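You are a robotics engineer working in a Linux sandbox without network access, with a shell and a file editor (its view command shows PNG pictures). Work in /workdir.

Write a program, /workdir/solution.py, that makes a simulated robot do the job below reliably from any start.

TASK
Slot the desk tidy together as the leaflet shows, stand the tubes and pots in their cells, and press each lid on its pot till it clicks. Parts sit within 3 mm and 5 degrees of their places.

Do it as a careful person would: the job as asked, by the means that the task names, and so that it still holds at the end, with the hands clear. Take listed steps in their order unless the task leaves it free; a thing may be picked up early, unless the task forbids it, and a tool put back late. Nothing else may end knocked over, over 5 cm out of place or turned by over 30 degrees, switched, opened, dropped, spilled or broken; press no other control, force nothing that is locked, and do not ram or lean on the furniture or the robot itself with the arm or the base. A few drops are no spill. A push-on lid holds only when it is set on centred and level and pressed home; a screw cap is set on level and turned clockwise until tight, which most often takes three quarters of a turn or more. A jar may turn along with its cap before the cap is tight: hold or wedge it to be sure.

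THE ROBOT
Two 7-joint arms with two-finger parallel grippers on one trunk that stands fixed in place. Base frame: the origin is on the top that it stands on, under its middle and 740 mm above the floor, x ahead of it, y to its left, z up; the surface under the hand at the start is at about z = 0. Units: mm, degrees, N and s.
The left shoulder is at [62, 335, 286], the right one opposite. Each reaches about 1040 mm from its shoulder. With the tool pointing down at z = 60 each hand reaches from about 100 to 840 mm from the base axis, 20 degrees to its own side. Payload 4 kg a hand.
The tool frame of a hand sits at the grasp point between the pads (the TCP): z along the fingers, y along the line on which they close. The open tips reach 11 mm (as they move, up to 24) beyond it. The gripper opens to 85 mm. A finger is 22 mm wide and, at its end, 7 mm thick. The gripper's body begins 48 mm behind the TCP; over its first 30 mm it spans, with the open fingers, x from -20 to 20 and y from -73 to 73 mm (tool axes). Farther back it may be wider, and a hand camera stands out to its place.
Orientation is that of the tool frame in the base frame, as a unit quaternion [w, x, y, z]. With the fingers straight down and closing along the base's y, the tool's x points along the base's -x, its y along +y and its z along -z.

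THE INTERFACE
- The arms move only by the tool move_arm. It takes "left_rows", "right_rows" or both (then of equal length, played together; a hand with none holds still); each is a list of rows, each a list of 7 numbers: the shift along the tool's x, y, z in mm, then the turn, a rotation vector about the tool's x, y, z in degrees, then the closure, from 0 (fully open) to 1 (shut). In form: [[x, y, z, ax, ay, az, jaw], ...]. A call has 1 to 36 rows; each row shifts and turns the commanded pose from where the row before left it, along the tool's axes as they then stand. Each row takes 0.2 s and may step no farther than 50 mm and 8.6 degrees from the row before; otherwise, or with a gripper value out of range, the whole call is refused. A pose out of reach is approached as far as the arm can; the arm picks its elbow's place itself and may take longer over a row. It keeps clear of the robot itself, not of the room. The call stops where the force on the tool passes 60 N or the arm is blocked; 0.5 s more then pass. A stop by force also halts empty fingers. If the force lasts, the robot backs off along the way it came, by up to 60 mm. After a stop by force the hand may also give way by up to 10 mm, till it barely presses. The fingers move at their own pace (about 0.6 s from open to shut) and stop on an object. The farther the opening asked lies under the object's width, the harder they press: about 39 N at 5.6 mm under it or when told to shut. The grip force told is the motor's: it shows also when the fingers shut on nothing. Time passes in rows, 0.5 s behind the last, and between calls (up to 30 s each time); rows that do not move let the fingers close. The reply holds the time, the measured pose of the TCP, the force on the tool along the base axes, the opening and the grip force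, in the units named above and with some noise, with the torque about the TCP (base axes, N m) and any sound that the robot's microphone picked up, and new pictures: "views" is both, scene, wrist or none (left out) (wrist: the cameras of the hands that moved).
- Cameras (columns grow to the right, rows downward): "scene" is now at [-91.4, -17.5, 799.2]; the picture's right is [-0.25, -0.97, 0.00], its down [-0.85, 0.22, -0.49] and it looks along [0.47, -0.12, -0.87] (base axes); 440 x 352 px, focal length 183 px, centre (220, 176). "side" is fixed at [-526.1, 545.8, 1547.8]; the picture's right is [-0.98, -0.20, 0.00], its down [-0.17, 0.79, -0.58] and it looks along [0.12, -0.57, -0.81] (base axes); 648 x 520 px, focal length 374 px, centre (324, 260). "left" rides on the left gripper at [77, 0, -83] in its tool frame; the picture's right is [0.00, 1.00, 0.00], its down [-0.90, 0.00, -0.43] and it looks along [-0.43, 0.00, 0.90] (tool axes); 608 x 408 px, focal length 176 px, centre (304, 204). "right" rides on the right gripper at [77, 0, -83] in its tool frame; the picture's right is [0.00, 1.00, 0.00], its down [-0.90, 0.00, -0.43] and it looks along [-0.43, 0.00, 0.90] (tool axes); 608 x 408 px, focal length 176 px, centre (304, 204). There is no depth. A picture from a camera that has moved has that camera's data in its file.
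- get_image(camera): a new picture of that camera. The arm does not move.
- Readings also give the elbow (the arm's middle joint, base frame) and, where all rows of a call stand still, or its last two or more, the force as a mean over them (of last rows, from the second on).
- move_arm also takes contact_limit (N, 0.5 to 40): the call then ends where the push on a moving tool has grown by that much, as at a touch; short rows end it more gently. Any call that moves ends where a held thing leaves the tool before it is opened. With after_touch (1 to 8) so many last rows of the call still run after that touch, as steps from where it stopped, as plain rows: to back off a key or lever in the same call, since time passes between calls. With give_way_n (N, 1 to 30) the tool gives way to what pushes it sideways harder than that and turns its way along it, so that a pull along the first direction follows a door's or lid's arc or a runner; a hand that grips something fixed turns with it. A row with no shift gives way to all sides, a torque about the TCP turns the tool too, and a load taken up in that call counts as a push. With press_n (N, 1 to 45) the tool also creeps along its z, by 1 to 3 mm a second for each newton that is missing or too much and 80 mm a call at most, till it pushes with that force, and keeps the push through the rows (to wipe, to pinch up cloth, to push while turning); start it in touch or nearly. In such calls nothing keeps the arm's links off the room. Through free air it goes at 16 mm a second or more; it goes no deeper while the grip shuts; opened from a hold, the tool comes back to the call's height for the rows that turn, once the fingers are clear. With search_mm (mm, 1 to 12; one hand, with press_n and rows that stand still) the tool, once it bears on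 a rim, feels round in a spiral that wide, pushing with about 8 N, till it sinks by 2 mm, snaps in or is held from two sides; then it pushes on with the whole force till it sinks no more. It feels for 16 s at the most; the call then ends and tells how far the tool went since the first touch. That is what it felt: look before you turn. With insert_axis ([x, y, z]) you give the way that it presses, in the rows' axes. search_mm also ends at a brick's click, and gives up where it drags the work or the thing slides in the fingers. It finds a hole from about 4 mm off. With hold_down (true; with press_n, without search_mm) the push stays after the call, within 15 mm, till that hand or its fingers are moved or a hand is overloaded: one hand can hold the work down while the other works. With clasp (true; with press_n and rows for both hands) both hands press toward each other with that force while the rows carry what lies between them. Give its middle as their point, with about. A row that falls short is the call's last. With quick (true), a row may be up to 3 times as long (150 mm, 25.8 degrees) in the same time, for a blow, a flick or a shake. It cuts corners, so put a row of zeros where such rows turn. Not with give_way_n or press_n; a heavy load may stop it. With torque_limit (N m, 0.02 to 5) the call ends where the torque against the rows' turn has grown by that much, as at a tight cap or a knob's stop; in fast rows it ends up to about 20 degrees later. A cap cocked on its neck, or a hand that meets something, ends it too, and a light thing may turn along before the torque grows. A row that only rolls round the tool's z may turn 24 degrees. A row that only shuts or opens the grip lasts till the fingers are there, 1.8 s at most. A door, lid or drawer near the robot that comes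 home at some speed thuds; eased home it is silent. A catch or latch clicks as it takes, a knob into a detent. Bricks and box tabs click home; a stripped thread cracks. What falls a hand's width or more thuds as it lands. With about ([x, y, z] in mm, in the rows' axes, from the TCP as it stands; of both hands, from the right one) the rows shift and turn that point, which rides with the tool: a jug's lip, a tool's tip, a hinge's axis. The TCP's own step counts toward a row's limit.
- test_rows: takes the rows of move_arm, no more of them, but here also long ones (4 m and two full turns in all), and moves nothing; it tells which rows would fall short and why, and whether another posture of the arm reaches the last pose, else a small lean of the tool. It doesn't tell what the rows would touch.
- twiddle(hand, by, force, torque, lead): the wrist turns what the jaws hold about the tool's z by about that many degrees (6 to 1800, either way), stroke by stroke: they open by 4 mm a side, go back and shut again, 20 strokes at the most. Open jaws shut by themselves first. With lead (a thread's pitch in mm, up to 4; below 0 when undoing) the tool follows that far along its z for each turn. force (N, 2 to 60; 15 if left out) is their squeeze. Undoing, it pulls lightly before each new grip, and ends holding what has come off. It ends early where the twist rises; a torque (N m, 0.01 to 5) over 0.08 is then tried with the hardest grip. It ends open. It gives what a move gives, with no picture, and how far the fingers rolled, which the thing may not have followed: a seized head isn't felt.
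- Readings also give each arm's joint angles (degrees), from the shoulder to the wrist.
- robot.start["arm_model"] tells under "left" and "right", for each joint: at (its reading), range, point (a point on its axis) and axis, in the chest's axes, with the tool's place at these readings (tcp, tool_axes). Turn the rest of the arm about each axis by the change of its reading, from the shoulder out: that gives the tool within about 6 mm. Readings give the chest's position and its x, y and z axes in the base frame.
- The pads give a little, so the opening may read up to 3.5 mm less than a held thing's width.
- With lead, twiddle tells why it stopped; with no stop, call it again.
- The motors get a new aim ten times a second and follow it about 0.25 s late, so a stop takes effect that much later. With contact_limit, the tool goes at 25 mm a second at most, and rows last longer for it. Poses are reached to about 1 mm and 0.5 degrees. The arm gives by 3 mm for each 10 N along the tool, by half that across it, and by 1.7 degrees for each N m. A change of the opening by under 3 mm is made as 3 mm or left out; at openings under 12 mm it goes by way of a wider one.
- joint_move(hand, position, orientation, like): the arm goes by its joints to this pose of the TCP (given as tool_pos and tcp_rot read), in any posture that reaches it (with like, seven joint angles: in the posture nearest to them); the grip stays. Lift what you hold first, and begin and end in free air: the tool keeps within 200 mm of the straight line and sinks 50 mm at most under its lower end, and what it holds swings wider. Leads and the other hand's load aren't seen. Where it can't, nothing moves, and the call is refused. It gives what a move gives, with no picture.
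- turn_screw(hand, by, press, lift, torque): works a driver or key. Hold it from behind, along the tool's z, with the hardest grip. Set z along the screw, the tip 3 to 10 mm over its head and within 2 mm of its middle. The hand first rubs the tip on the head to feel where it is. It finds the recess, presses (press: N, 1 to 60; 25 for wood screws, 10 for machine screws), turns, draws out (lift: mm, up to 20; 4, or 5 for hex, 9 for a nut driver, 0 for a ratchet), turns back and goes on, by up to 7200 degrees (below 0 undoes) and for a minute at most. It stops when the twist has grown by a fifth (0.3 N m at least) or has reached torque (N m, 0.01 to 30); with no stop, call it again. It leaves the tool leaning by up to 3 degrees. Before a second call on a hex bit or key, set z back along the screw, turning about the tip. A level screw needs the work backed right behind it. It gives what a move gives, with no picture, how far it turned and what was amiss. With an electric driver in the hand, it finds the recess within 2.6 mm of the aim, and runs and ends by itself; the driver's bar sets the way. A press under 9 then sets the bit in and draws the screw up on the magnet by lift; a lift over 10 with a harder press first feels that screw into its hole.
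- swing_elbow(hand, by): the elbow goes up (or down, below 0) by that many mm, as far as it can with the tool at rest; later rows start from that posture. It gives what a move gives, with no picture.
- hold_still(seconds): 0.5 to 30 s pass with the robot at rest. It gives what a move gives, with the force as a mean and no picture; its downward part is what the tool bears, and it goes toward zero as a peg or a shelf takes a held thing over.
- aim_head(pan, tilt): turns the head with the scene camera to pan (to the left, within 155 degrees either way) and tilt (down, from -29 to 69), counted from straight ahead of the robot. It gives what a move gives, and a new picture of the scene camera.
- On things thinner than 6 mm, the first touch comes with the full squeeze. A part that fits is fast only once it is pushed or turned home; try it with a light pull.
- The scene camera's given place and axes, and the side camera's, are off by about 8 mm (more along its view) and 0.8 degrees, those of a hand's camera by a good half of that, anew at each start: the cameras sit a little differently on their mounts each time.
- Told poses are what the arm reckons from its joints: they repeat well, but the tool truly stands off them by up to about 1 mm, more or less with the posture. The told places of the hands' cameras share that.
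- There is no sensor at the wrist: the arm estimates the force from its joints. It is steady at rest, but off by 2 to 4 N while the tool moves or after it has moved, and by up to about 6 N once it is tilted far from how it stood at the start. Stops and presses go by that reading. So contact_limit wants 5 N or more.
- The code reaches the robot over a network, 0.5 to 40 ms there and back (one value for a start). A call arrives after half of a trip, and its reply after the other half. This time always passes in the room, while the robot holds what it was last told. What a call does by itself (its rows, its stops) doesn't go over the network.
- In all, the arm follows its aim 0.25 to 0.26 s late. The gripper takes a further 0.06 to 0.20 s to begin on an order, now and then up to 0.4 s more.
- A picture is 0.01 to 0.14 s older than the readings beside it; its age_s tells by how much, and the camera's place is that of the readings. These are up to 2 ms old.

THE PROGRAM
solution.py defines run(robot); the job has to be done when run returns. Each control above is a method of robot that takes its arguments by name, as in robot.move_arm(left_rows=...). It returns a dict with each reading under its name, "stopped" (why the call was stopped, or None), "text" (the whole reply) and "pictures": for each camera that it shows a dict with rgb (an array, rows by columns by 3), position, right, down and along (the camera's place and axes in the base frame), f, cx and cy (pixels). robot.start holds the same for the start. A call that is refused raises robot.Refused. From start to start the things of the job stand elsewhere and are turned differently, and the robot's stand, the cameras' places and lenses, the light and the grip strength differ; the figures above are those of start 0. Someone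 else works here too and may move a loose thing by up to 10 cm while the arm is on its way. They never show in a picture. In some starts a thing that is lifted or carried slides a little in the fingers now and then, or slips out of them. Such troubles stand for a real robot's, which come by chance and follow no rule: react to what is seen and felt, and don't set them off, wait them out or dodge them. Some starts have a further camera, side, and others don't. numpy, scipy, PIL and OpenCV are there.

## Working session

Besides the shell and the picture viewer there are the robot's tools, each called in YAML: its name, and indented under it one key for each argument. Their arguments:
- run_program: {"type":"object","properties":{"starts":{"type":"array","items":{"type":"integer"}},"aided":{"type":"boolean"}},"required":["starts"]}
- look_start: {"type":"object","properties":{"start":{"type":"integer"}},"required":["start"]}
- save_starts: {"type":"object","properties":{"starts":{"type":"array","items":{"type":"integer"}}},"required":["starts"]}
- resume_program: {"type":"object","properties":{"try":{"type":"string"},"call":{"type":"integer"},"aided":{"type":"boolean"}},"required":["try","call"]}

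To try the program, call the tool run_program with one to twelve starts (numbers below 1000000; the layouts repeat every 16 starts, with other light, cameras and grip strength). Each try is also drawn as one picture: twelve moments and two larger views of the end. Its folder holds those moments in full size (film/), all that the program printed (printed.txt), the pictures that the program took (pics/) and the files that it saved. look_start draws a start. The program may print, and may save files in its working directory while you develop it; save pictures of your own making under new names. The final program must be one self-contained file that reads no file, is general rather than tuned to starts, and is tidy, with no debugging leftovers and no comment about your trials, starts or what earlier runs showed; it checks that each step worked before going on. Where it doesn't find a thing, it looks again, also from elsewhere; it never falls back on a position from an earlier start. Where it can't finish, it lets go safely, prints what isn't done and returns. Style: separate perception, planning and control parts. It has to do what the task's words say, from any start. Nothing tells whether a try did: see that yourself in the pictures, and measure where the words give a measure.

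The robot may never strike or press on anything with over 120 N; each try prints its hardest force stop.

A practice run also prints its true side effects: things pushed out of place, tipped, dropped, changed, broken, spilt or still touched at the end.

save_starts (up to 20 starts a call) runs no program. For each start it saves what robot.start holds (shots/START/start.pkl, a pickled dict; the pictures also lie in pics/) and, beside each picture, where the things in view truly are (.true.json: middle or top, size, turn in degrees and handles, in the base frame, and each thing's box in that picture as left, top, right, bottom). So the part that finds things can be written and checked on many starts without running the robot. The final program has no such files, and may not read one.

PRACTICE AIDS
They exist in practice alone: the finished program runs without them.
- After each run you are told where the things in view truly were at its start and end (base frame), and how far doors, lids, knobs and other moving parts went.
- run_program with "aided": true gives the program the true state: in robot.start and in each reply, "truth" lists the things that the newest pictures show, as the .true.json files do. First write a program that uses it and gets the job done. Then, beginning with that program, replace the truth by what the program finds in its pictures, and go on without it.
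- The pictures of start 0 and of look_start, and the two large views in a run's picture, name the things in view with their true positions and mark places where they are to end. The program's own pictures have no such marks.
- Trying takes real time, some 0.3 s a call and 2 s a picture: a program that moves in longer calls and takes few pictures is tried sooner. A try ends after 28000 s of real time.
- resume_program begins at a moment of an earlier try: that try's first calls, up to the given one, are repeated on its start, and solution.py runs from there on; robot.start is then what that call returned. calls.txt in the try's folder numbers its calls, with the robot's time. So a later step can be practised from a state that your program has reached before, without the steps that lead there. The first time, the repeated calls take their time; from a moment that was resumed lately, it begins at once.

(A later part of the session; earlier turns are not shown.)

```bash
cd /workdir/dev; cat a.py b.py e.py dv.py rec.py drops.py resume.py
```

```text
# survey regression: true and false sureness, old and new
from dv import *
import re,importlib.util
open('/tmp/old_mod.py','w').write(''.join(open(f).read() for f in sorted(glob.glob('/tmp/src_027/*.py'))))
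import old_mod as O
run=sys.argv[1]; n,s=re.match(r'.*/(\d+)_start(\d+)',run).groups()
V=[v for v in views((int(n),s))[:24] if v.tag.startswith('views_from<survey')]
from sy import setup
sc,arms=setup(int(s)%16); true={p:sc.loose.pop(p,None) for p in TUBES+POTS+LIDS}
oP={p.name:p for p in O.PARTS}
for p in TUBES+POTS+LIDS:
    pl=[q for _,q in Area(*TABLE).search(V,top_edges(p),count=8)]
    bl=sc.solids()
    new=[sight_round(V,p,q,bl) for q in pl]; old=[O.sight_round(V,oP[p.name],q,bl[:-2]) for q in pl]
    t=true[p] or max(old,key=by_sureness).pose
    f=lambda L,k:max([(x.sureness,*x.pose.pos[:2].round()) for x in L if (apart(x.pose,t)<8)==k]+[(0,0,0)])
    print(s,p.name.replace(' ','_'),*[f'{f(L,k)[0]:.2f}' for k in(True,False) for L in(old,new)],*f(new,False)[1:])
from dv import *
from sy import setup
sc,arms=setup(14)
sc.base=level(303,-83.9,0,-87.7)
panel=p=SLOTTED[2]
for q in SLOPING+SLOTTED:
    sc.loose.pop(q,None)
    if q is not p: sc.fitted[q]=q.home
for p in (SLOTTED[2],SLOTTED[0],SLOPING[0]):
  panel=p;R=turn([0,-90,0]); pose=Pose(np.array([417.5,-177.4,4.6]),R); points=obstacles(p,sc,arms)
  for (tool, width), (giver, taker) in itertools.product(edge_grips(panel, pose), (arms, arms[::-1])):
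        rolled = turn([45.0 * giver.mirror, 0.0, 0.0]) @ about_z(90.0 * upper_face(pose) * giver.mirror)
        meeting = Pose(MEETING_PLACE, rolled)
        holding = meeting @ pose.inverse() @ tool
        plan = plan_passing(panel, meeting, holding, width, taker, sc, points)
        print(p.name[:4],giver.side,round(pose.local(tool.pos)[1]),round(tool.heading),round(pose_cost(giver, tool, width + 11.0, near(points, pose.pos)),0),round(pose_cost(giver, holding, width),0),plan and (round(plan.cost),plan.grasp.pos),end=' | ' if giver.side=='right' else '\n')
from ed import *
cut('35','@dataclass\nclass Drag:','def cross_grips','''@dataclass
class Drag:
    """Where the shut fingers come down, on a fallen panel's face or behind its end, and how they shift it."""
    arm: object
    tool: Pose
    shift: np.ndarray
    on_face: bool
    cost: float


def pulls(panel, pose, arms, points):
    """The ways to shift a fallen panel by bearing on its upper face, which slips where that slopes."""
    presses, downhill = [], upper_face(pose) * pose.rot[:, 0]
    for arm, along, share, heading in itertools.product(arms, (0, -25, 25), (0.5, 0.3, 0.7), range(0, 360, 30)):
        spot = pose.apply([upper_face(pose) * BOARD / 2, along, share * panel.top(along)])
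        tool = pointing_down(spot + tip_reach(0.0) * UP, heading)
        presses.append((pose_cost(arm, tool, 0.0, points) + 0.1 * abs(along) + 20.0 * abs(share - 0.5), arm, tool))
    cost, arm, tool = min(presses, key=first)
    for way, length in itertools.product(circle(1.0, 0.0, 12), (25.0, 45.0, 70.0, 100.0)):
        if steepness(pose) < 35.0 or downhill @ way > 0.3:
            slip = 2.0 * max(0.0, steepness(pose) - 10.0) * (1.0 - unit(downhill[:2]) @ way[:2])
            arrival = pose_cost(arm, tool.shifted(length * way), 0.0, points)
            yield Drag(arm, tool, length * way, True, cost + arrival + slip)


def pushes(panel, pose, arms, points):
    """The ways to shift a fallen panel lengthwise by pushing at one of its ends."""
    for side, length in itertools.product((1.0, -1.0), (55.0, 90.0, 125.0, 160.0)):
        way, end, ways = side * unit(pose.rot[:, 1] * [1, 1, 0]), -side * panel.half_length, []
        for arm, share, spin in itertools.product(arms, (0.2, 0.35, 0.5, 0.65, 0.8), (90.0, -90.0)):
            spot = pose.apply([0.0, end, share * panel.top(end)])
            tool = pointing_down(spot - 20.0 * way + (tip_reach(0.0) - 3.0) * UP, bearing(way) + spin)
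            cost = max(pose_cost(arm, tool.shifted(gone * way), 0.0, points) for gone in np.linspace(0.0, length, 5))
            ways.append(Drag(arm, tool, length * way, False, cost + 20.0 * abs(share - 0.5)))
        yield min(ways, key=by_cost)


def plan_drag(panel, scene, arms):
    """How to shift a fallen panel so that it comes to lie flat, with room for the fingers at its edges."""
    pose, points = scene.loose[panel], near(obstacles(panel, scene, arms), scene.loose[panel].pos)
    lowest = min(BASE_TOP, pose.apply(panel.corners())[:, 2].min())
    flat, all_points = panel.laid_flat(pose, lowest + BOARD / 2), np.r_[points, floor(scene, pose.pos)]
    things = all_points[all_points[:, 2] > max(lowest + 6.0, min(BASE_TOP + 1.0, pose.apply(panel.middle)[2]))]

    def swept(moved):
        _, y, z = moved.local(things).T
        return np.sum((np.abs(y) < panel.half_length + 2.0) & (z > -2.0) & (z < panel.top(y) + 2.0))

    def outcome(shift):
        moved = flat.shifted(shift)
        pinch = min(pose_cost(arm, tool, width + 20.0, points) for tool, width in edge_grips(panel, moved) for arm in arms)
        return (pinch + 0.15 * np.linalg.norm(shift) + 4.0 * swept(moved) + swept(flat.shifted(shift / 2))
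                + 0.04 * apart(moved, level(*MEETING_PLACE)))

    drags = [replace(drag, cost=drag.cost + outcome(drag.shift))
             for drag in (*pulls(panel, pose, arms, points), *pushes(panel, pose, arms, all_points))]
    note('drags', drags)
    return min((drag for drag in drags if drag.cost < 3 * CRAMPED), key=by_cost, default=None)


''')
sub('35','''    for along, side in itertools.product((-50.0, -35.0, -18.0, 0.0, 18.0, 35.0, 50.0), (1.0, -1.0)):
        if along * side >= 0.0:
''','''    for along, side in itertools.product(np.arange(-4, 5) * 17.5, (1.0, -1.0)):
        if 0.0 <= along * side < panel.half_length - 15.0:
''')
cut('50','    def drag(self, panel, drag):','    def hand_over','''    def drag(self, panel, drag):
        """Shifts a fallen panel with the shut fingers, and looks where it has got to."""
        self.use(drag.arm)
        arm, middle = self.arm, self.scene.loose[panel].apply(panel.middle)
        arm.asked = 0.0
        if drag.on_face:
            self.reach(drag.tool.shifted(-8.0 * UP), UP)
            arm.move(arm.aim.shifted(drag.shift), 4.0, press_n=7.0)
        elif not self.reach(drag.tool, UP) or arm.move(arm.aim.shifted(drag.shift), 5.0, contact_limit=10.0):
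            self.scene.bumps.append(arm.tips)
        note('dragged', self)
        self.withdraw(0.0)
        self.search_for(panel, middle + arm.pose.pos - drag.tool.pos)

''')
import sys,pickle,glob,numpy as np,cv2,types,os
sys.path.insert(0,'/workdir/dev')
src=''.join(open(f).read() for f in sorted(glob.glob('/workdir/dev/src/*.py')))
open('/tmp/sol_mod.py','w').write(src); sys.path.insert(0,'/tmp')
from sol_mod import *
import sol_mod
NOTES={}
sol_mod.note=lambda t,*a: NOTES.__setitem__(t,a)
from vt import save
np.set_printoptions(precision=2,suppress=True,linewidth=200)
def rundir(n):
    if isinstance(n,tuple): return sorted(glob.glob(f'/workdir/runs/{int(n[0]):03d}_start{n[1]}'))[0]
    if isinstance(n,str): return sorted(glob.glob(f'/workdir/runs/*_start{n}'))[-1]
    return sorted(glob.glob(f'/workdir/runs/{int(n):03d}_*'))[0]
def truth(s):
    import json
    return {(t['name'] if t['name']!='sloping panel' else f"sl{i}"):t for i,t in enumerate(json.load(open(f'/workdir/shots/{s%16}/pics/000_scene.true.json'))['things'])}
def views(n,mount=None):
    out=[]
    with open(rundir(n)+'/views.pkl','rb') as fh:
        while True:
            try: d=pickle.load(fh)
            except EOFError: break
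            v=View(dict(rgb=d['rgb'],f=d['f'],cx=304,cy=204),Pose(*d['tool']),d['opening'],Pose(*d['mount']))
            v.tag,v.side,v.time,v.truth=d['tag'],d['side'],d['time'],d['truth']; out.append(v)
    for s in('left','right'):
        vs=[v for v in out if v.side==s]
        for v in vs: v.remount(vs[-1].mount)
    return out
def pic(v,sc=1.5,crop=None,gain=1,pts=(),mask=False,text=None):
    im=v.rgb.copy()
    if gain!=1: im=255*(im/255)**(1/gain)
    if mask: im[v.free==0]=im[v.free==0]*[1,.6,.6]+[40,0,0]
    x0,y0,x1,y1=crop or (0,0,608,408)
    im=np.clip(cv2.resize(im[y0:y1,x0:x1],None,fx=sc,fy=sc,interpolation=cv2.INTER_CUBIC),0,255).astype(np.uint8)
    for P,col in pts:
        P=np.asarray(P,float)
        if not len(P): continue
        q=v.project(P) if P.shape[-1]==3 else P
        for a in q.reshape(-1,2):
            if np.abs(a).max()<3000: cv2.circle(im,(int(((a[0]+.5-x0)*sc-.5)*16),int(((a[1]+.5-y0)*sc-.5)*16)),16,col,-1,cv2.LINE_AA,4)
    if text: cv2.putText(im,str(text),(3,14),0,0.5,(255,255,0),1)
    return im
def flat(v,frame,ur,vr,res=4,gain=1,grid=10):
    a=np.arange(ur[0],ur[1],1/res);b=np.arange(vr[1],vr[0],-1/res)
    P=frame.apply(np.stack(np.broadcast_arrays(a[None],b[:,None],0.),-1))
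    im=np.clip(v.pick(v.rgb,v.project(P),cv2.INTER_CUBIC),0,255)
    im=(255*(im/255.)**(1/gain)).astype(np.uint8)
    if grid:
        for g in range(int(np.ceil(ur[0]/grid))*grid,int(ur[1]),grid):
            c=int((g-ur[0])*res); cv2.putText(im,str(g),(c-10,12),0,0.33,(0,255,255),1)
            for h in range(int(np.ceil(vr[0]/grid))*grid,int(vr[1]),grid):
                r=int((vr[1]-h)*res); cv2.circle(im,(c,r),1,(0,255,255),-1)
        for h in range(int(np.ceil(vr[0]/grid))*grid,int(vr[1]),grid):
            r=int((vr[1]-h)*res); cv2.putText(im,str(h),(2,r+4),0,0.33,(0,255,255),1)
    return im
def picviews(n,opening=85.):
    """Views of a run without recorder: from its pics."""
    import json
    out=[]
    for f in sorted(glob.glob(rundir(n)+'/pics/*.png'),key=lambda f:int(os.path.basename(f).split('_')[0])):
        side=f.split('_')[-1][:-4]
        if side not in('left','right') or os.path.basename(f).startswith('000'): continue
        j=json.load(open(f[:-4]+'.json')); ax=np.array([j['right'],j['down'],j['along']]).T
        tool=Pose(j['position'],Rotation.from_matrix(ax).as_matrix())@CAMERA_MOUNT.inverse()
        v=View(dict(rgb=cv2.imread(f)[...,::-1],f=j['f'],cx=304,cy=204),tool,opening,CAMERA_MOUNT); v.side=side; v.tag=os.path.basename(f); out.append(v)
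    return out


# ---- development recorder ----
import pickle as _pk, sys as _sys, time as _tm
np.set_printoptions(precision=1,suppress=True,linewidth=200)
_S={'truth':[], 'n':0, 'time':0}
_LOGF=open('log.txt','w')
def log(*a):
    print(f"{_S['time']:.0f} v{_S['n']-1}",*a,file=_LOGF,flush=True)
_look=Arm.look
def _rec_look(self,*a,**k):
    v=_look(self,*a,**k)
    f=_sys._getframe(1); tags=[]
    while f and len(tags)<4: tags.append(f.f_code.co_name); f=f.f_back
    _S['truth']=self.reply.get('truth') or []; _S['n']+=1; _S['time']=self.reply['time']
    with open('views.pkl','ab') as fh:
        _pk.dump(dict(tag='<'.join(tags),side=self.side,rgb=v.rgb.astype(np.uint8),f=v.focal,tool=(v.tool.pos,v.tool.rot),opening=v.opening,
                  mount=(self.mount.pos,self.mount.rot),time=self.reply['time'],truth=self.reply.get('truth')),fh)
    return v
Arm.look=_rec_look
def _extra(r): return [l[:170] for l in r['text'].split('\n') if l.strip() and not l.startswith(('left_','right_','time','chest','head','left joints','right joints','stopped','pictures','stops so far'))]
def _short(s): return s and ('TOUCH' if 'changed by as much' in s else s[-90:])
_follow=Arm.follow
def _rec_follow(self,poses,**o):
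    try: s=_follow(self,poses,**o)
    except Dropped: log('   ! DROP',_short(self.reply['stopped']),_extra(self.reply),self.opening); raise
    _S['time']=self.reply['time']
    e=_extra(self.reply) if 'views' not in o else [l for l in _extra(self.reply) if 'heard' in l]
    if (s and 'changed by as much' not in s) or e: log('   !',_short(s),e,self.pose.pos,self.joints.round())
    return s
Arm.follow=_rec_follow
_sw=Arm.swing_to
def _rec_sw(self,goal):
    j=self.joints; t=self.reply['time']; _sw(self,goal)
    if abs(self.joints[2])>12 or self.reply['stopped'] or self.reply['time']==t: log('   swing',j.round(),'->',self.joints.round(),self.pose.pos-goal.pos,round(self.reply['time']-t,1),self.reply['stopped'])
Arm.swing_to=_rec_sw
_NAME={p:p.name.replace(' tube',' pen tube').replace(' pot',' little pot' if p in POTS else ' pot') for p in PARTS}
for _p in SLOPING: _NAME[_p]='sloping panel'
def _tr(name,near=None):
    T=[t for t in _S['truth'] if t['name']==name]
    if near is not None: T.sort(key=lambda t:np.linalg.norm(np.array(t['centre'])-near))
    return T[0] if T else None
def _mid(p): return np.array([0,0,36.5 if p in SLOPING else p.height/2])
def _err(p,pose):
    t=pose and _tr(_NAME[p],pose.apply(_mid(p)))
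    return f"err{pose.local(t['centre'])-_mid(p)} tilt{t['tilt']}" if t else ''
def _berr(pose):
    t=_tr('grooved base')
    return f"berr{pose.local(t['centre'])[:2]} {wrap(t['yaw']-pose.yaw):.1f}" if t else ''
def _fit(f): return f"s{f.share():.2f} n{f.count()} fl{f.count(FLUTES)}"
def _arm(j): a=j.arm; return f"{a.pose.pos} F{a.force} op{a.opening} {_short(a.reply['stopped']) or ''}"
def _held(j):
    h=j.hold
    if not h: return ''
    d=h.taken@h.grasp.inverse(); sl=np.r_[d.apply(_mid(h.part))-_mid(h.part),turn_vector(d.rot)]
    return (f"SLIP{sl} " if np.abs(sl).max()>.01 else '')+'held '+_err(h.part,h.pose(j.arm.pose))
def note(tag,*a):
    if tag in('judged','drags'): pass
    elif tag=='neighbour':
        if a[1].share()<=.3 or apart(a[1].pose,a[2])>2 or a[1].pose.tilt>1: log('  neighbour',a[0].name,_fit(a[1]),a[2].local(a[1].pose.pos),round(a[1].pose.tilt),_err(a[0],a[1].pose))
    elif tag=='checked':
        j,p,f,g=a; T=_S['truth']; log('  checked',_fit(f),_err(p,f.pose),'guess',_err(p,g),'moved',g.local(f.pose.pos),turn_vector(g.rot.T@f.pose.rot))
    elif tag=='play': log('  play',_fit(a[0]),a[1].pos[:2],round(a[1].yaw,1))
    elif tag=='trouble':
        import traceback; log('TROUBLE',traceback.format_exc())
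    elif tag=='drag': q=a[0]; log('DRAG',q.arm.side,'pull' if q.on_face else 'push',round(q.cost),q.tool.pos,q.shift)
    elif tag=='searched':
        j,p,s,place=a; sc=j.scene
        if not s.pose: return log('  searched nothing',place)
        log('  searched',p.name,f"{s.sureness:.2f}",s.pose.pos,round(s.pose.tilt),_err(p,s.pose))
        with open('scenes.pkl','ab') as fh:
            _pk.dump(dict(part=p.name,n=_S['n'],place=place,base=(sc.base.pos,sc.base.rot),racks=[(q.pos,q.rot) for q in sc.racks.values()],
              loose={k.name:(q.pos,q.rot) for k,q in sc.loose.items()},fitted=[k.name for k in sc.fitted],truth=[t for t in _S['truth'] if t['name']==_NAME[p]]),fh)
    elif tag in('handover','standing up'):
        q=a[1]; log('PINCH',a[0].name,q and f'{q.arm.side} {q.cost:.0f} {q.tool.pos} lean{180-q.tool.tilt:.0f} w{q.width:.1f} to{q.goal.tilt:.0f}')
    elif tag in('pinching','pinched'): log(' ',tag,_arm(a[0]),'off',a[0].arm.pose.pos-a[1].tool.pos)
    elif tag=='offered': j,p,f,pose,g,q=a; log(' ',tag,_fit(f),_err(p,f.pose),'own',_err(p,pose),round(pose.tilt,1),'guess',_err(p,g),q and f'{q.cost:.0f} {q.grasp.pos}')
    elif tag=='found' or (tag=='confirm' and len(a)==2): log(' ',tag,a[0].name,f"{a[1].sureness:.2f}",a[1].pose and a[1].pose.pos[:2],_err(a[0],a[1].pose))
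    elif tag=='confirm': log(' ',tag,_fit(a[1]),'own',_fit(a[2]),_err(a[0],a[2].pose))
    elif tag=='calibrated': d=CAMERA_MOUNT.inverse()@a[0]; log(tag,d.pos,turn_vector(d.rot),_fit(a[1]),a[1].pose.pos,_berr(a[1].pose))
    elif tag=='rack': log(tag,a[1].pose.pos,round(a[1].pose.yaw,1),_fit(a[1]),'other',_fit(a[2]))
    elif tag in('track','refound'): log(' ',tag,_fit(a[1]),'moved',a[0].scene.base.local(a[1].pose.pos)[:2],_berr(a[1].pose),_held(a[0]))
    elif tag=='plan': q=a[1]; log('PART',a[0].name,q.arm.side,round(q.cost),q.grasp.pos,round(math.degrees(math.acos(-q.grasp.rot[2,2]))),q.spin_from,q.spin_to)
    elif tag=='seated': log(' ',tag,a[1],round(a[2],1),_arm(a[0]),_held(a[0]))
    elif tag=='inspect':
        j,p,f,pose=a; t=_tr(_NAME[p],f.pose.apply(_mid(p))); b=_tr('grooved base')
        log(' ',tag,p.name,_fit(f),(pose.pos-j.scene.place(p).pos)[:2],t and b and f"TRUE{level(*b['centre'][:2],0,b['yaw']).local(t['centre'])-p.home.apply(_mid(p))} tilt{t['tilt']}")
    elif tag=='lies': log(tag,_tr(_NAME[a[1]],a[0].arm.pose.pos*[1,1,0]),[t for t in _S['truth'] if t['tilt']>5])
    else: log(' ',tag,*[_arm(x) if isinstance(x,Scout) else x for x in a])
_run=run
def run(robot):
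    try:
        _run(robot)
        _S['truth']=robot.get_image(camera='scene').get('truth') or []; b=_tr('grooved base')
        if b:
            B=level(*b['centre'][:2],0,b['yaw']); out=[]
            for p in PARTS:
                want=p.home.apply(_mid(p)); t=_tr(_NAME[p],B.apply(want))
                out.append('-' if not t else f"{np.linalg.norm(B.local(t['centre'])-want):.1f}"+(f"/{t['tilt']}deg" if t['tilt']>1 else ''))
            print('off:',*out)
    finally: log('END'); print('time',_S['time'],'views',_S['n'])


# ---- deliberate releases on the way ----
_carry=Job.carry_over
_D={}
_PANELS=False
def _drop_carry(self,target):
    part=self.hold.part
    if part not in _D and part in _D['which']:
        _D[part]=1; a=self.arm; rng=_D['rng']; h=self.carrying_height()
        R=route(a,self.tool_for(target).at_height(h),h)
        n=int(rng.choice([1,2,2,3,3,4,len(R)//2+1,len(R)-1]))
        rows=a._rows(R[:n+2])
        for r in rows[n:]:
            r[6]=1-(part.width+8)/85; r[3]+=rng.normal()*_D['spin']
            k=np.linalg.norm(r[3:6]); r[3:6]=[float(x*min(1,8.5/max(k,1e-6))) for x in r[3:6]]
        a.asked=part.width+8
        a.reply=a.robot.move_arm(**{a.side+'_rows':rows[:36]}); a.aim=a.pose
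        log('EVENT drop',part.name,n,a.pose.pos)
        a.hold=None; raise Dropped(a.pose.pos)
    return _carry(self,target)
Job.carry_over=_drop_carry
_run2=run
def run(robot):
    seed=int(abs(robot.start['left_tool_pos'][0])*10+abs(robot.start['right_tool_pos'][1])*70)
    _D.update(rng=np.random.default_rng(seed),which=PARTS[:7] if _PANELS else PARTS[7:],spin=2.0)
    if _PANELS:
        del PARTS[7:]; del STEPS[4:]
        Job.review=lambda self,p: None
    _run2(robot)


def _resumed(self):
    M={'right': ([77.64551300530862, 0.5959868392089333, -79.60352088426005], [[-0.0013263376974715392, -0.9003912529268757, -0.43509865833059436], [0.9999671861933002, -0.0046713233837016544, 0.0066185553181066625], [-0.007991775852312815, -0.4350756026479033, 0.9003679034146487]]), 'left': ([81.19506482975078, 2.6917092952309796, -90.72860064214356], [[-0.0008662883353486547, -0.9035740492778604, -0.4284509271971883], [0.999999595060707, -0.0008871957394864622, -0.00015087127514808727], [-0.00024379646818309842, -0.42845088439859863, 0.9035744519525443]])}
    for a in self.arms: a.mount=Pose(M[a.side][0],np.array(M[a.side][1]))
    sc=self.scene; sc.base=level(303,-83.9,0,-87.7); sc.racks={RACKS[0]:level(355,112,0,-90),RACKS[1]:level(470,-100,0)}
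    for p in SLOPING+SLOTTED[:2]: sc.fitted[p]=p.home
    for p,xy in zip(TUBES+POTS+LIDS[:2],((449,-302),(450,-419),(305,-238),(259,-322),(146,-148),(358,-367),(167,74),(483,56))): sc.loose[p]=level(*xy,0)
    self.stands=dict(sc.loose); self.stands[SLOTTED[2]]=sc.seat(SLOTTED[2]); self.strayed[SLOTTED[2]]=np.array([436.,-100,0])
    self.do_step(SLOTTED[2:])
Job.do=_resumed
```

```bash
cd /workdir/dev; python3 b.py 2>&1 | cut -c1-170; cat ../runs/030*/log.txt | cut -c1-200 | head -70
```

```text
low  right -70 90 7.0 inf None | low  left -70 90 19.0 1.0 (8, array([ 0.  ,  0.  , 38.28]))
low  right -52 90 7.0 inf None | low  left -52 90 14.0 1.0 (10, array([ 0.  ,  0.  , 38.28]))
low  right -35 90 6.0 inf None | low  left -35 90 10.0 1.0 (26, array([ 0.  , 12.  , 38.28]))
low  right -18 90 138.0 inf None | low  left -18 90 139.0 1.0 (40, array([ 0.  , 44.  , 38.28]))
low  right 0 -90 274.0 1.0 (52, array([ 0.  , 44.  , 38.28])) | low  left 0 -90 276.0 inf (44, array([ 0.  , 44.  , 38.28]))
low  right 0 90 274.0 inf (52, array([ 0.  , 44.  , 38.28])) | low  left 0 90 274.0 1.0 (44, array([ 0.  , 44.  , 38.28]))
low  right 18 -90 274.0 1.0 None | low  left 18 -90 276.0 inf (41, array([  0.  , -44.  ,  38.28]))
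low  right 35 -90 223.0 1.0 None | low  left 35 -90 225.0 inf (26, array([ 0.  ,  0.  , 44.28]))
low  right 52 -90 247.0 1.0 (41, array([ 0.  , 12.  , 44.28])) | low  left 52 -90 249.0 inf (10, array([ 0.  ,  0.  , 38.28]))
low  right 70 -90 274.0 1.0 (32, array([ 0.  , 12.  , 38.28])) | low  left 70 -90 275.0 inf (8, array([ 0.  ,  0.  , 38.28]))
tall right -70 90 155.0 inf None | tall left -70 90 164.0 1.0 (7, array([ 0.  ,  0.  , 52.28]))
tall right -52 90 155.0 inf None | tall left -52 90 161.0 1.0 (10, array([ 0.  ,  0.  , 52.28]))
tall right -35 90 86.0 inf None | tall left -35 90 89.0 1.0 (30, array([ 0.  , 12.  , 52.28]))
tall right -18 90 9.0 inf None | tall left -18 90 9.0 1.0 None
tall right 0 -90 357.0 1.0 None | tall left 0 -90 360.0 inf (48, array([  0.  , -44.  ,  59.28]))
tall right 0 90 357.0 inf None | tall left 0 90 357.0 1.0 (48, array([  0.  , -44.  ,  59.28]))
tall right 18 -90 403.0 1.0 None | tall left 18 -90 405.0 inf (38, array([  0.  , -44.  ,  52.28]))
tall right 35 -90 28.0 1.0 None | tall left 35 -90 31.0 inf (37, array([  0.  , -44.  ,  52.28]))
tall right 52 -90 266.0 1.0 None | tall left 52 -90 268.0 inf (37, array([  0.  , -44.  ,  52.28]))
tall right 70 -90 403.0 1.0 (27, array([ 0.  ,  0.  , 52.28])) | tall left 70 -90 404.0 inf (37, array([  0.  , -44.  ,  52.28]))
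slop right -53 -263 70.0 inf None | slop left -53 -263 77.0 1.0 (22, array([ 0.  , 28.  , 53.28]))
slop right -35 -263 86.0 inf None | slop left -35 -263 89.0 1.0 (75, array([ 0.  , 28.  , 53.28]))
slop right -18 -263 31.0 inf None | slop left -18 -263 31.0 1.0 None
slop right 0 -83 297.0 1.0 (65, array([  0.  , -44.  ,  60.28])) | slop left 0 -83 303.0 inf None
slop right 0 -263 297.0 inf None | slop left 0 -263 297.0 1.0 (63, array([  0.  , -44.  ,  60.28]))
slop right 17 -83 408.0 1.0 (39, array([  0.  , -44.  ,  42.28])) | slop left 17 -83 413.0 inf None
slop right 35 -83 350.0 1.0 (26, array([  0.  , -28.  ,  39.28])) | slop left 35 -83 355.0 inf None
slop right 52 -83 387.0 1.0 (24, array([  0.  , -28.  ,  39.28])) | slop left 52 -83 391.0 inf None
504 v1    swing [ 14.   5.   6. 117.  -0.  58.  -8.] -> [  6.  38. -21.  70.  13.  75.  33.] [-0.5  0.4  0. ] 2.8 None
509 v2    swing [  6.  37. -21.  71.  13.  74.  34.] -> [ 64.  29.  20.  84. -10.  69. -23.] [ 0.4  0.1 -0.1] 3.5 None
515 v3    swing [ 64.  29.  19.  84. -10.  68. -24.] -> [ 44.  14.  22. 106.  -6.  60.  42.] [-0.3 -0.   0. ] 3.9 None
520 v4   track s0.72 n802 fl394 moved [0.2 0.4] berr[-2.1 -0.3] -0.2 
520 v4   searched low slotted panel 1.00 [ 425.9 -100.8   18.3] 119 err[0.  0.8 0. ] tilt120
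520 v4 PINCH low slotted panel None
520 v4 DRAG right push 119 [411.2  15.2  31.3] [ -0.1 -90.    0. ]
546 v4   dragged [410.4 -74.6  30.6] F[-1.8  1.  -0.8] op0.0 
551 v4    swing [ 62.  24.  36.  96. -15.  65. -21.] -> [ 21.  31.  21.  82. -11.  70.  61.] [ 0.4 -0.   0.5] 4.9 None
558 v5    swing [ 21.  30.  20.  82. -11.  69.  61.] -> [ 62.  18.  20. 101.  -7.  62. -19.] [-0.3  0.2 -0.1] 4.8 None
580 v9   track s0.77 n924 fl417 moved [-0.1  0.1] berr[-2.1 -0.4] -0.2 
580 v9   searched low slotted panel 0.94 [ 417.5 -177.4    4.6] 90 err[-0.6 -0.4  0.5] tilt90
580 v9 PINCH low slotted panel None
580 v9 DRAG right pull 29 [ 399.3 -201.6   30.9] [ 0. 25.  0.]
606 v9   dragged [ 399.8 -178.5   29.9] F[-0.8 -4.6  7.6] op0.0 
620 v11    swing [ 14.  -1.  16. 123.   0.  57.   2.] -> [  0.  34. -19.  76.  11.  71.  60.] [-0.2  0.1  0. ] 3.7 None
626 v12    swing [  0.  34. -19.  76.  11.  71.  60.] -> [ 29.  35. -17.  74.  10.  72. 113.] [ 0.8  0.1 -0.5] 3.4 None
633 v14   track s0.69 n705 fl355 moved [-0.2  0.2] berr[-1.8 -0.7] -0.1 
633 v14   searched low slotted panel 0.98 [ 418.1 -158.6    4.7] 92 err[-0.7 -0.8  0.2] tilt91
633 v14 PINCH low slotted panel None
633 v14 DRAG right pull 31 [ 401.1 -157.9   30.6] [ 0. 25.  0.]
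658 v14   dragged [ 402.  -134.1   30.9] F[-0.6 -1.   6.2] op0.0 
665 v15    swing [ 34.   0.  26. 122.  -0.  57. -27.] -> [  4.  32. -18.  80.  10.  70.  37.] [-0.2 -0.5  0.4] 3.9 None
671 v16    swing [  4.  31. -18.  81.  10.  69.  37.] -> [ 68.  23.  22.  94.  -9.  65. -24.] [ 0.3 -0.  -0.2] 3.7 None
689 v19   track s0.76 n888 fl439 moved [-0.  -0.4] berr[-1.8 -0.3] -0.2 
689 v19   searched low slotted panel 0.96 [ 418.6 -138.7    6.9] 98 err[ 0.4  0.1 -0.2] tilt99
689 v19 PINCH low slotted panel None
689 v19 DRAG right pull 30 [ 401.5 -138.1   30.8] [ -0. -25.   0.]
708 v19   dragged [ 402.9 -161.8   30.3] F[0.8 2.8 5.7] op0.0 
729 v22    swing [ 15.   0.  13. 122.   0.  57. -22.] -> [  0.  31. -18.  81.  10.  69.  40.] [-0.3 -0.2 -0.2] 3.8 None
740 v24   track s0.81 n951 fl428 moved [0.  0.1] berr[-1.8 -0.5] -0.2 
740 v24   searched low slotted panel 0.98 [ 420.2 -158.4    4.5] 90 err[0.4 0.8 0.2] tilt90
740 v24 PINCH low slotted panel None
740 v24 DRAG right pull 26 [ 403.2 -157.9   30.9] [ -0. -25.   0.]
762 v24   dragged [ 404.3 -181.8   29.8] F[-1.2  2.7  6. ] op0.0 
768 v25    swing [ 10.   1.  13. 122.  -0.  57. -18.] -> [ -1.  30. -16.  82.   9.  69.  43.] [ 0.3  0.  -0.2] 3.7 None
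774 v26    swing [ -1.  30. -16.  82.   9.  69.  43.] -> [ 63.  18.  19. 101.  -7.  62. -21.] [-0.  -0.  -0.4] 3.9 None
792 v29   track s0.78 n930 fl413 moved [-0.1 -0.3] berr[-1.7 -0.3] -0.2 
792 v29   searched low slotted panel 0.96 [ 420.7 -180.2    4.3] 90 err[-0.3  0.6 -0.3] tilt90
792 v29 PINCH low slotted panel None
792 v29 DRAG right pull 23 [ 403.7 -179.6   30.6] [ -0. -25.   0.]
811 v29   dragged [ 404.8 -202.4   29.8] F[-2.6  4.9  6.3] op0.0 
818 v30    swing [ 30.  33.  15.  76.  -9.  72. -74.] -> [ 66.  19.  22. 100.  -7.  62. -42.] [-0.5 -0.3  0.3] 2.4 None
826 v32    swing [  82.   -3.   27.  126.    2.   57. -136.] -> [ 63.  -1.  70. 123.   1.  57. -13.] [ 0.5 -0.   0.7] 6.9 None
840 v34   track s0.80 n892 fl394 moved [ 0.3 -0. ] berr[-1.9 -0.4] -0.2 
840 v34   searched low slotted panel 1.03 [ 422.  -200.2    3.8] 90 err[-0.2  0.2  0. ] tilt90
840 v34 PINCH low slotted panel right 41 [ 405.  -199.8   24.3] lean0 w34.0 to45
840 v34 DRAG right pull 56 [ 405.  -199.8   30.1] [-12.5 -21.7   0. ]
860 v34   dragged [ 394.9 -219.5   27.8] F[-0.6  3.5  7.3] op0.0 
867 v35    swing [ 26.  31.  10.  80.  -6.  70. -76.] -> [ 65.  16.  20. 104.  -6.  61. -42.] [-0.4 -0.  -0.2] 2.5 None
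875 v37    swing [  78.   -6.   22.  128.    3.   57. -138.] -> [ 16.  -1.  27. 123.   0.  57.  -9.] [0.3 0.5 0.4] 7.2 None
888 v39   track s0.81 n927 fl387 moved [0.1 0.1] berr[-2.  -0.6] -0.0 
888 v39   searched low slotted panel 1.05 [ 416.1 -216.     2.1] 90 err[ 0.1 -0.4  0.1] tilt90
888 v39 PINCH low slotted panel right 26 [ 399.1 -215.4   22.5] lean0 w34.0 to45
906 v39   pinching [ 398.9 -215.7   21.9] F[-0.5  0.4  4.6] op45.2  off [-0.2 -0.3 -0.6]
908 v39   pinched [ 399.7 -214.8   23.2] F[1.2 0.5 3.1] op34.1  off [0.6 0.6 0.7]
923 v42   offered s0.86 n265 fl34 err[ 1.1 -0.3  0.2] tilt45 own err[ 0.8 -0.3 -0.5] tilt45 43.5 guess err[ 0.7 -0.9 -0.4] tilt45 42 [  0.  -44.   38.3]
929 v42   grip [446.4  26.1 276.5] F[1.7 3.3 0.4] op3.9 
942 v44    swing [-39.   1.  -6.  96.   0.  83.  42.] -> [ -13.  -14.  -23.  109.  -38.   70. -111.] [-0.4 -0.5 -0.6] 8.4 None
964 v46   checked s0.90 n216 fl41 err[-0.2  0.1  1.7] tilt0 guess err[ 0.5 -0.1 -0.1] tilt0 moved [ 1.1 -0.1 -1.8] [ 0.1 -1.1 -0.1]
967 v47   track s0.94 n176 fl87 moved [-0.7 -1.8] berr[-0.3  1.1] -0.4 held err[0.5 0.9 1.7] tilt0
970 v48   track s0.74 n91 fl45 moved [-1.1  0.4] berr[0.7 0.8] -0.0 held err[0.1 0.7 1.1] tilt0
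976 v49   seated [ 0.1  0.5 -0.9] 0.3 [ 248.2 -130.4   53.6] F[-1.3  1.7  1.7] op3.9  held err[0.6 0.9 0.9] tilt0
983 v50   track s0.84 n199 fl95 moved [0.6 0.3] berr[-0.9  0.8] -0.1 
983 v50   inspect low slotted panel s1.00 n24 fl24 [ 0.  -1.2] TRUE[ 0. -0.  0.] tilt0
991 v50 END
```

```bash
cd /workdir/dev; cat sy.py dd.py; cat > b.py <<'E'
from dv import *
from sy import setup
sc,arms=setup(14)
sc.base=level(303,-83.9,0,-87.7); sc.racks={RACKS[0]:level(355,112,0,-90),RACKS[1]:level(470,-100,0)}
sc.loose={}
for p in SLOPING+SLOTTED[:2]: sc.fitted[p]=p.home
for p,xy in zip(TUBES+POTS+LIDS[:2],((449,-302),(450,-419),(305,-238),(259,-322),(146,-148),(358,-367),(167,74),(483,56))): sc.loose[p]=level(*xy,0)
panel=p=SLOTTED[2]
for R in (turn([0,-90,0]),turn([0,-90,0])@about_z(180),turn([0,90,0]),turn([0,90,0])@about_z(180)):
  pose=Pose(np.array([417.5,-177.4,4.6]),R); sc.loose[p]=pose
  q=plan_handover(p,sc,arms); print(q and (q.arm.side,q.cost,q.tool.pos))
E
python3 b.py
```

```text
from dv import *
def setup(s):
    st=pickle.load(open(f'/workdir/shots/{s}/start.pkl','rb')); rb=types.SimpleNamespace(start=st); arms=[Arm(rb,'right'),Arm(rb,'left')]
    T=truth(s); b=T['grooved base']; sc=Scene(level(*b['centre'][:2],0,b['yaw']))
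    ys=T['medium slotted panel']['centre'][1]; sc.racks={RACKS[0]:level(355,ys+212,0,-90),RACKS[1]:level(470,ys,0)}
    for p in PARTS:
        n=p.name.replace(' tube',' pen tube').replace(' pot',' little pot' if p in POTS else ' pot')
        if isinstance(p,Panel): sc.loose[p]=sc.seat(p)
        elif n in T: sc.loose[p]=level(*T[n]['centre'][:2],0)
    return sc,arms
from dv import *
import functools
@functools.lru_cache(1)
def vs(run): return views(run)
def cases(runs):
    out=[]
    for run in runs:
        f=rundir(run)+'/scenes.pkl'
        last=0
        if not os.path.exists(f): continue
        with open(f,'rb') as fh:
            while True:
                try: d=pickle.load(fh)
                except EOFError: break
                P={p.name:p for p in PARTS}
                sc=Scene(Pose(*d['base']),{r:Pose(*p) for r,p in zip(RACKS,d['racks'])},{P[n]:Pose(*q) for n,q in d['loose'].items()},{P[n]:P[n].home for n in d['fitted']})
                V=vs(run)[:d['n']]; k=0
                if run[0]==15:
                    while k<6 and 'overview' in V[-1-k].tag: k+=1
                else:
                    while 'look_round' in V[-1-k].tag and d['n']-k>last: k+=1
                last=d['n']
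                T=sorted(d['truth'],key=lambda t:min([-np.linalg.norm(q.apply([0,0,36.5])-t['centre']) for p,q in sc.poses().items() if p in SLOPING],key=abs,default=0))
                out.append(types.SimpleNamespace(run=run,n=d['n'],part=P[d['part']],scene=sc,views=V[-k:] if k else [],place=d['place'],truth=T[0] if T else None))
    return out
R15=[(15,s) for s in range(44,52)]
('left', np.float64(19.161915795912083), array([ 400.5 , -229.9 ,   25.07]))
('left', np.float64(20.257770348892503), array([ 400.5 , -229.9 ,   25.07]))
('right', np.float64(7.974033390484852), array([ 434.5 , -247.4 ,   25.07]))
('right', np.float64(18.326477811603915), array([ 434.5 , -247.4 ,   25.07]))
```

```bash
cd /workdir/dev; cat > e.py <<'E'
from ed import *
cut('35','def plan_handover(panel, scene, arms):','def poses_beside','''def ways_to_pass(panel, pose, scene, arms, points):
    """The edge grips on a lying panel with which one hand can hold it out, top edge first, to the other."""
    for (tool, width), (giver, taker) in itertools.product(edge_grips(panel, pose), (arms, arms[::-1])):
        rolled = turn([45.0 * giver.mirror, 0.0, 0.0]) @ about_z(90.0 * upper_face(pose) * giver.mirror)
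        meeting = Pose(MEETING_PLACE, rolled)
        holding = meeting @ pose.inverse() @ tool
        cost = pose_cost(giver, holding, width)
        plan = cost < CRAMPED and plan_passing(panel, meeting, holding, width, taker, scene, points)
        if plan:
            yield Pinch(giver, tool, width, meeting, cost + 0.4 * plan.cost)


def plan_handover(panel, scene, arms):
    """How to pick a lying panel up and pass it to the other hand; None if the fingers have no room at its edges."""
    pose, points = scene.loose[panel], obstacles(panel, scene, arms)
    pinches = []
    for pinch in ways_to_pass(panel, pose, scene, arms, points):
        cost = pose_cost(pinch.arm, pinch.tool, pinch.width + 11.0, points) + 1.5 * max(0.0, steepness(pose) - 20.0)
        if cost < CRAMPED:
            pinches.append(replace(pinch, cost=pinch.cost + cost))
    return min(pinches, key=by_cost, default=None)


''')
sub('35','''    def swept(moved):
''','''    pinches = list(ways_to_pass(panel, flat, scene, arms, points))

    def swept(moved):
''')
sub('35','''pose.apply(panel.middle)[2]))]

    pinches''','''pose.apply(panel.middle)[2]))]
    pinches''')
sub('35','''        pinch = min(pose_cost(arm, tool, width + 20.0, points) for tool, width in edge_grips(panel, moved) for arm in arms)
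        return (pinch + 0.15 * np.linalg.norm(shift) + 4.0 * swept(moved) + swept(flat.shifted(shift / 2))
                + 0.04 * apart(moved, level(*MEETING_PLACE)))
''','''        costs = [pinch.cost + pose_cost(pinch.arm, pinch.tool.shifted(shift), pinch.width + 20.0, points)
                 for pinch in pinches]
        return (min(costs, default=CRAMPED) + 0.15 * np.linalg.norm(shift) + 0.04 * apart(moved, level(*MEETING_PLACE))
                + 4.0 * swept(moved) + swept(flat.shifted(shift / 2)))
''')
sub('40','''        joints = np.array(robot.start["arm_model"][side]["point"]) + robot.start["chest position"]
''','''        model = robot.start["arm_model"][side]
        joints = np.array(model["point"]) + robot.start["chest position"]
''')
E
python3 e.py; python3 - <<'E'
import pickle,numpy as np
for s in range(0,16,3):
    st=pickle.load(open(f'/workdir/shots/{s}/start.pkl','rb'))
    for side in('left','right'):
        m=st['arm_model'][side]; j=np.array(m['point'])
        print(s,side,np.linalg.norm(np.array(st[side+'_tool_pos'])-j[5]-st['chest position']).round(1),np.linalg.norm(np.array(m['tcp'])-j[5]).round(1))
E
```

```text
0 left 309.5 309.5
0 right 309.4 309.5
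3 left 309.4 309.5
3 right 309.7 309.5
6 left 309.6 309.5
6 right 309.4 309.5
9 left 309.7 309.5
9 right 309.6 309.5
12 left 309.8 309.5
12 right 309.5 309.5
15 left 309.4 309.5
15 right 309.6 309.5
```

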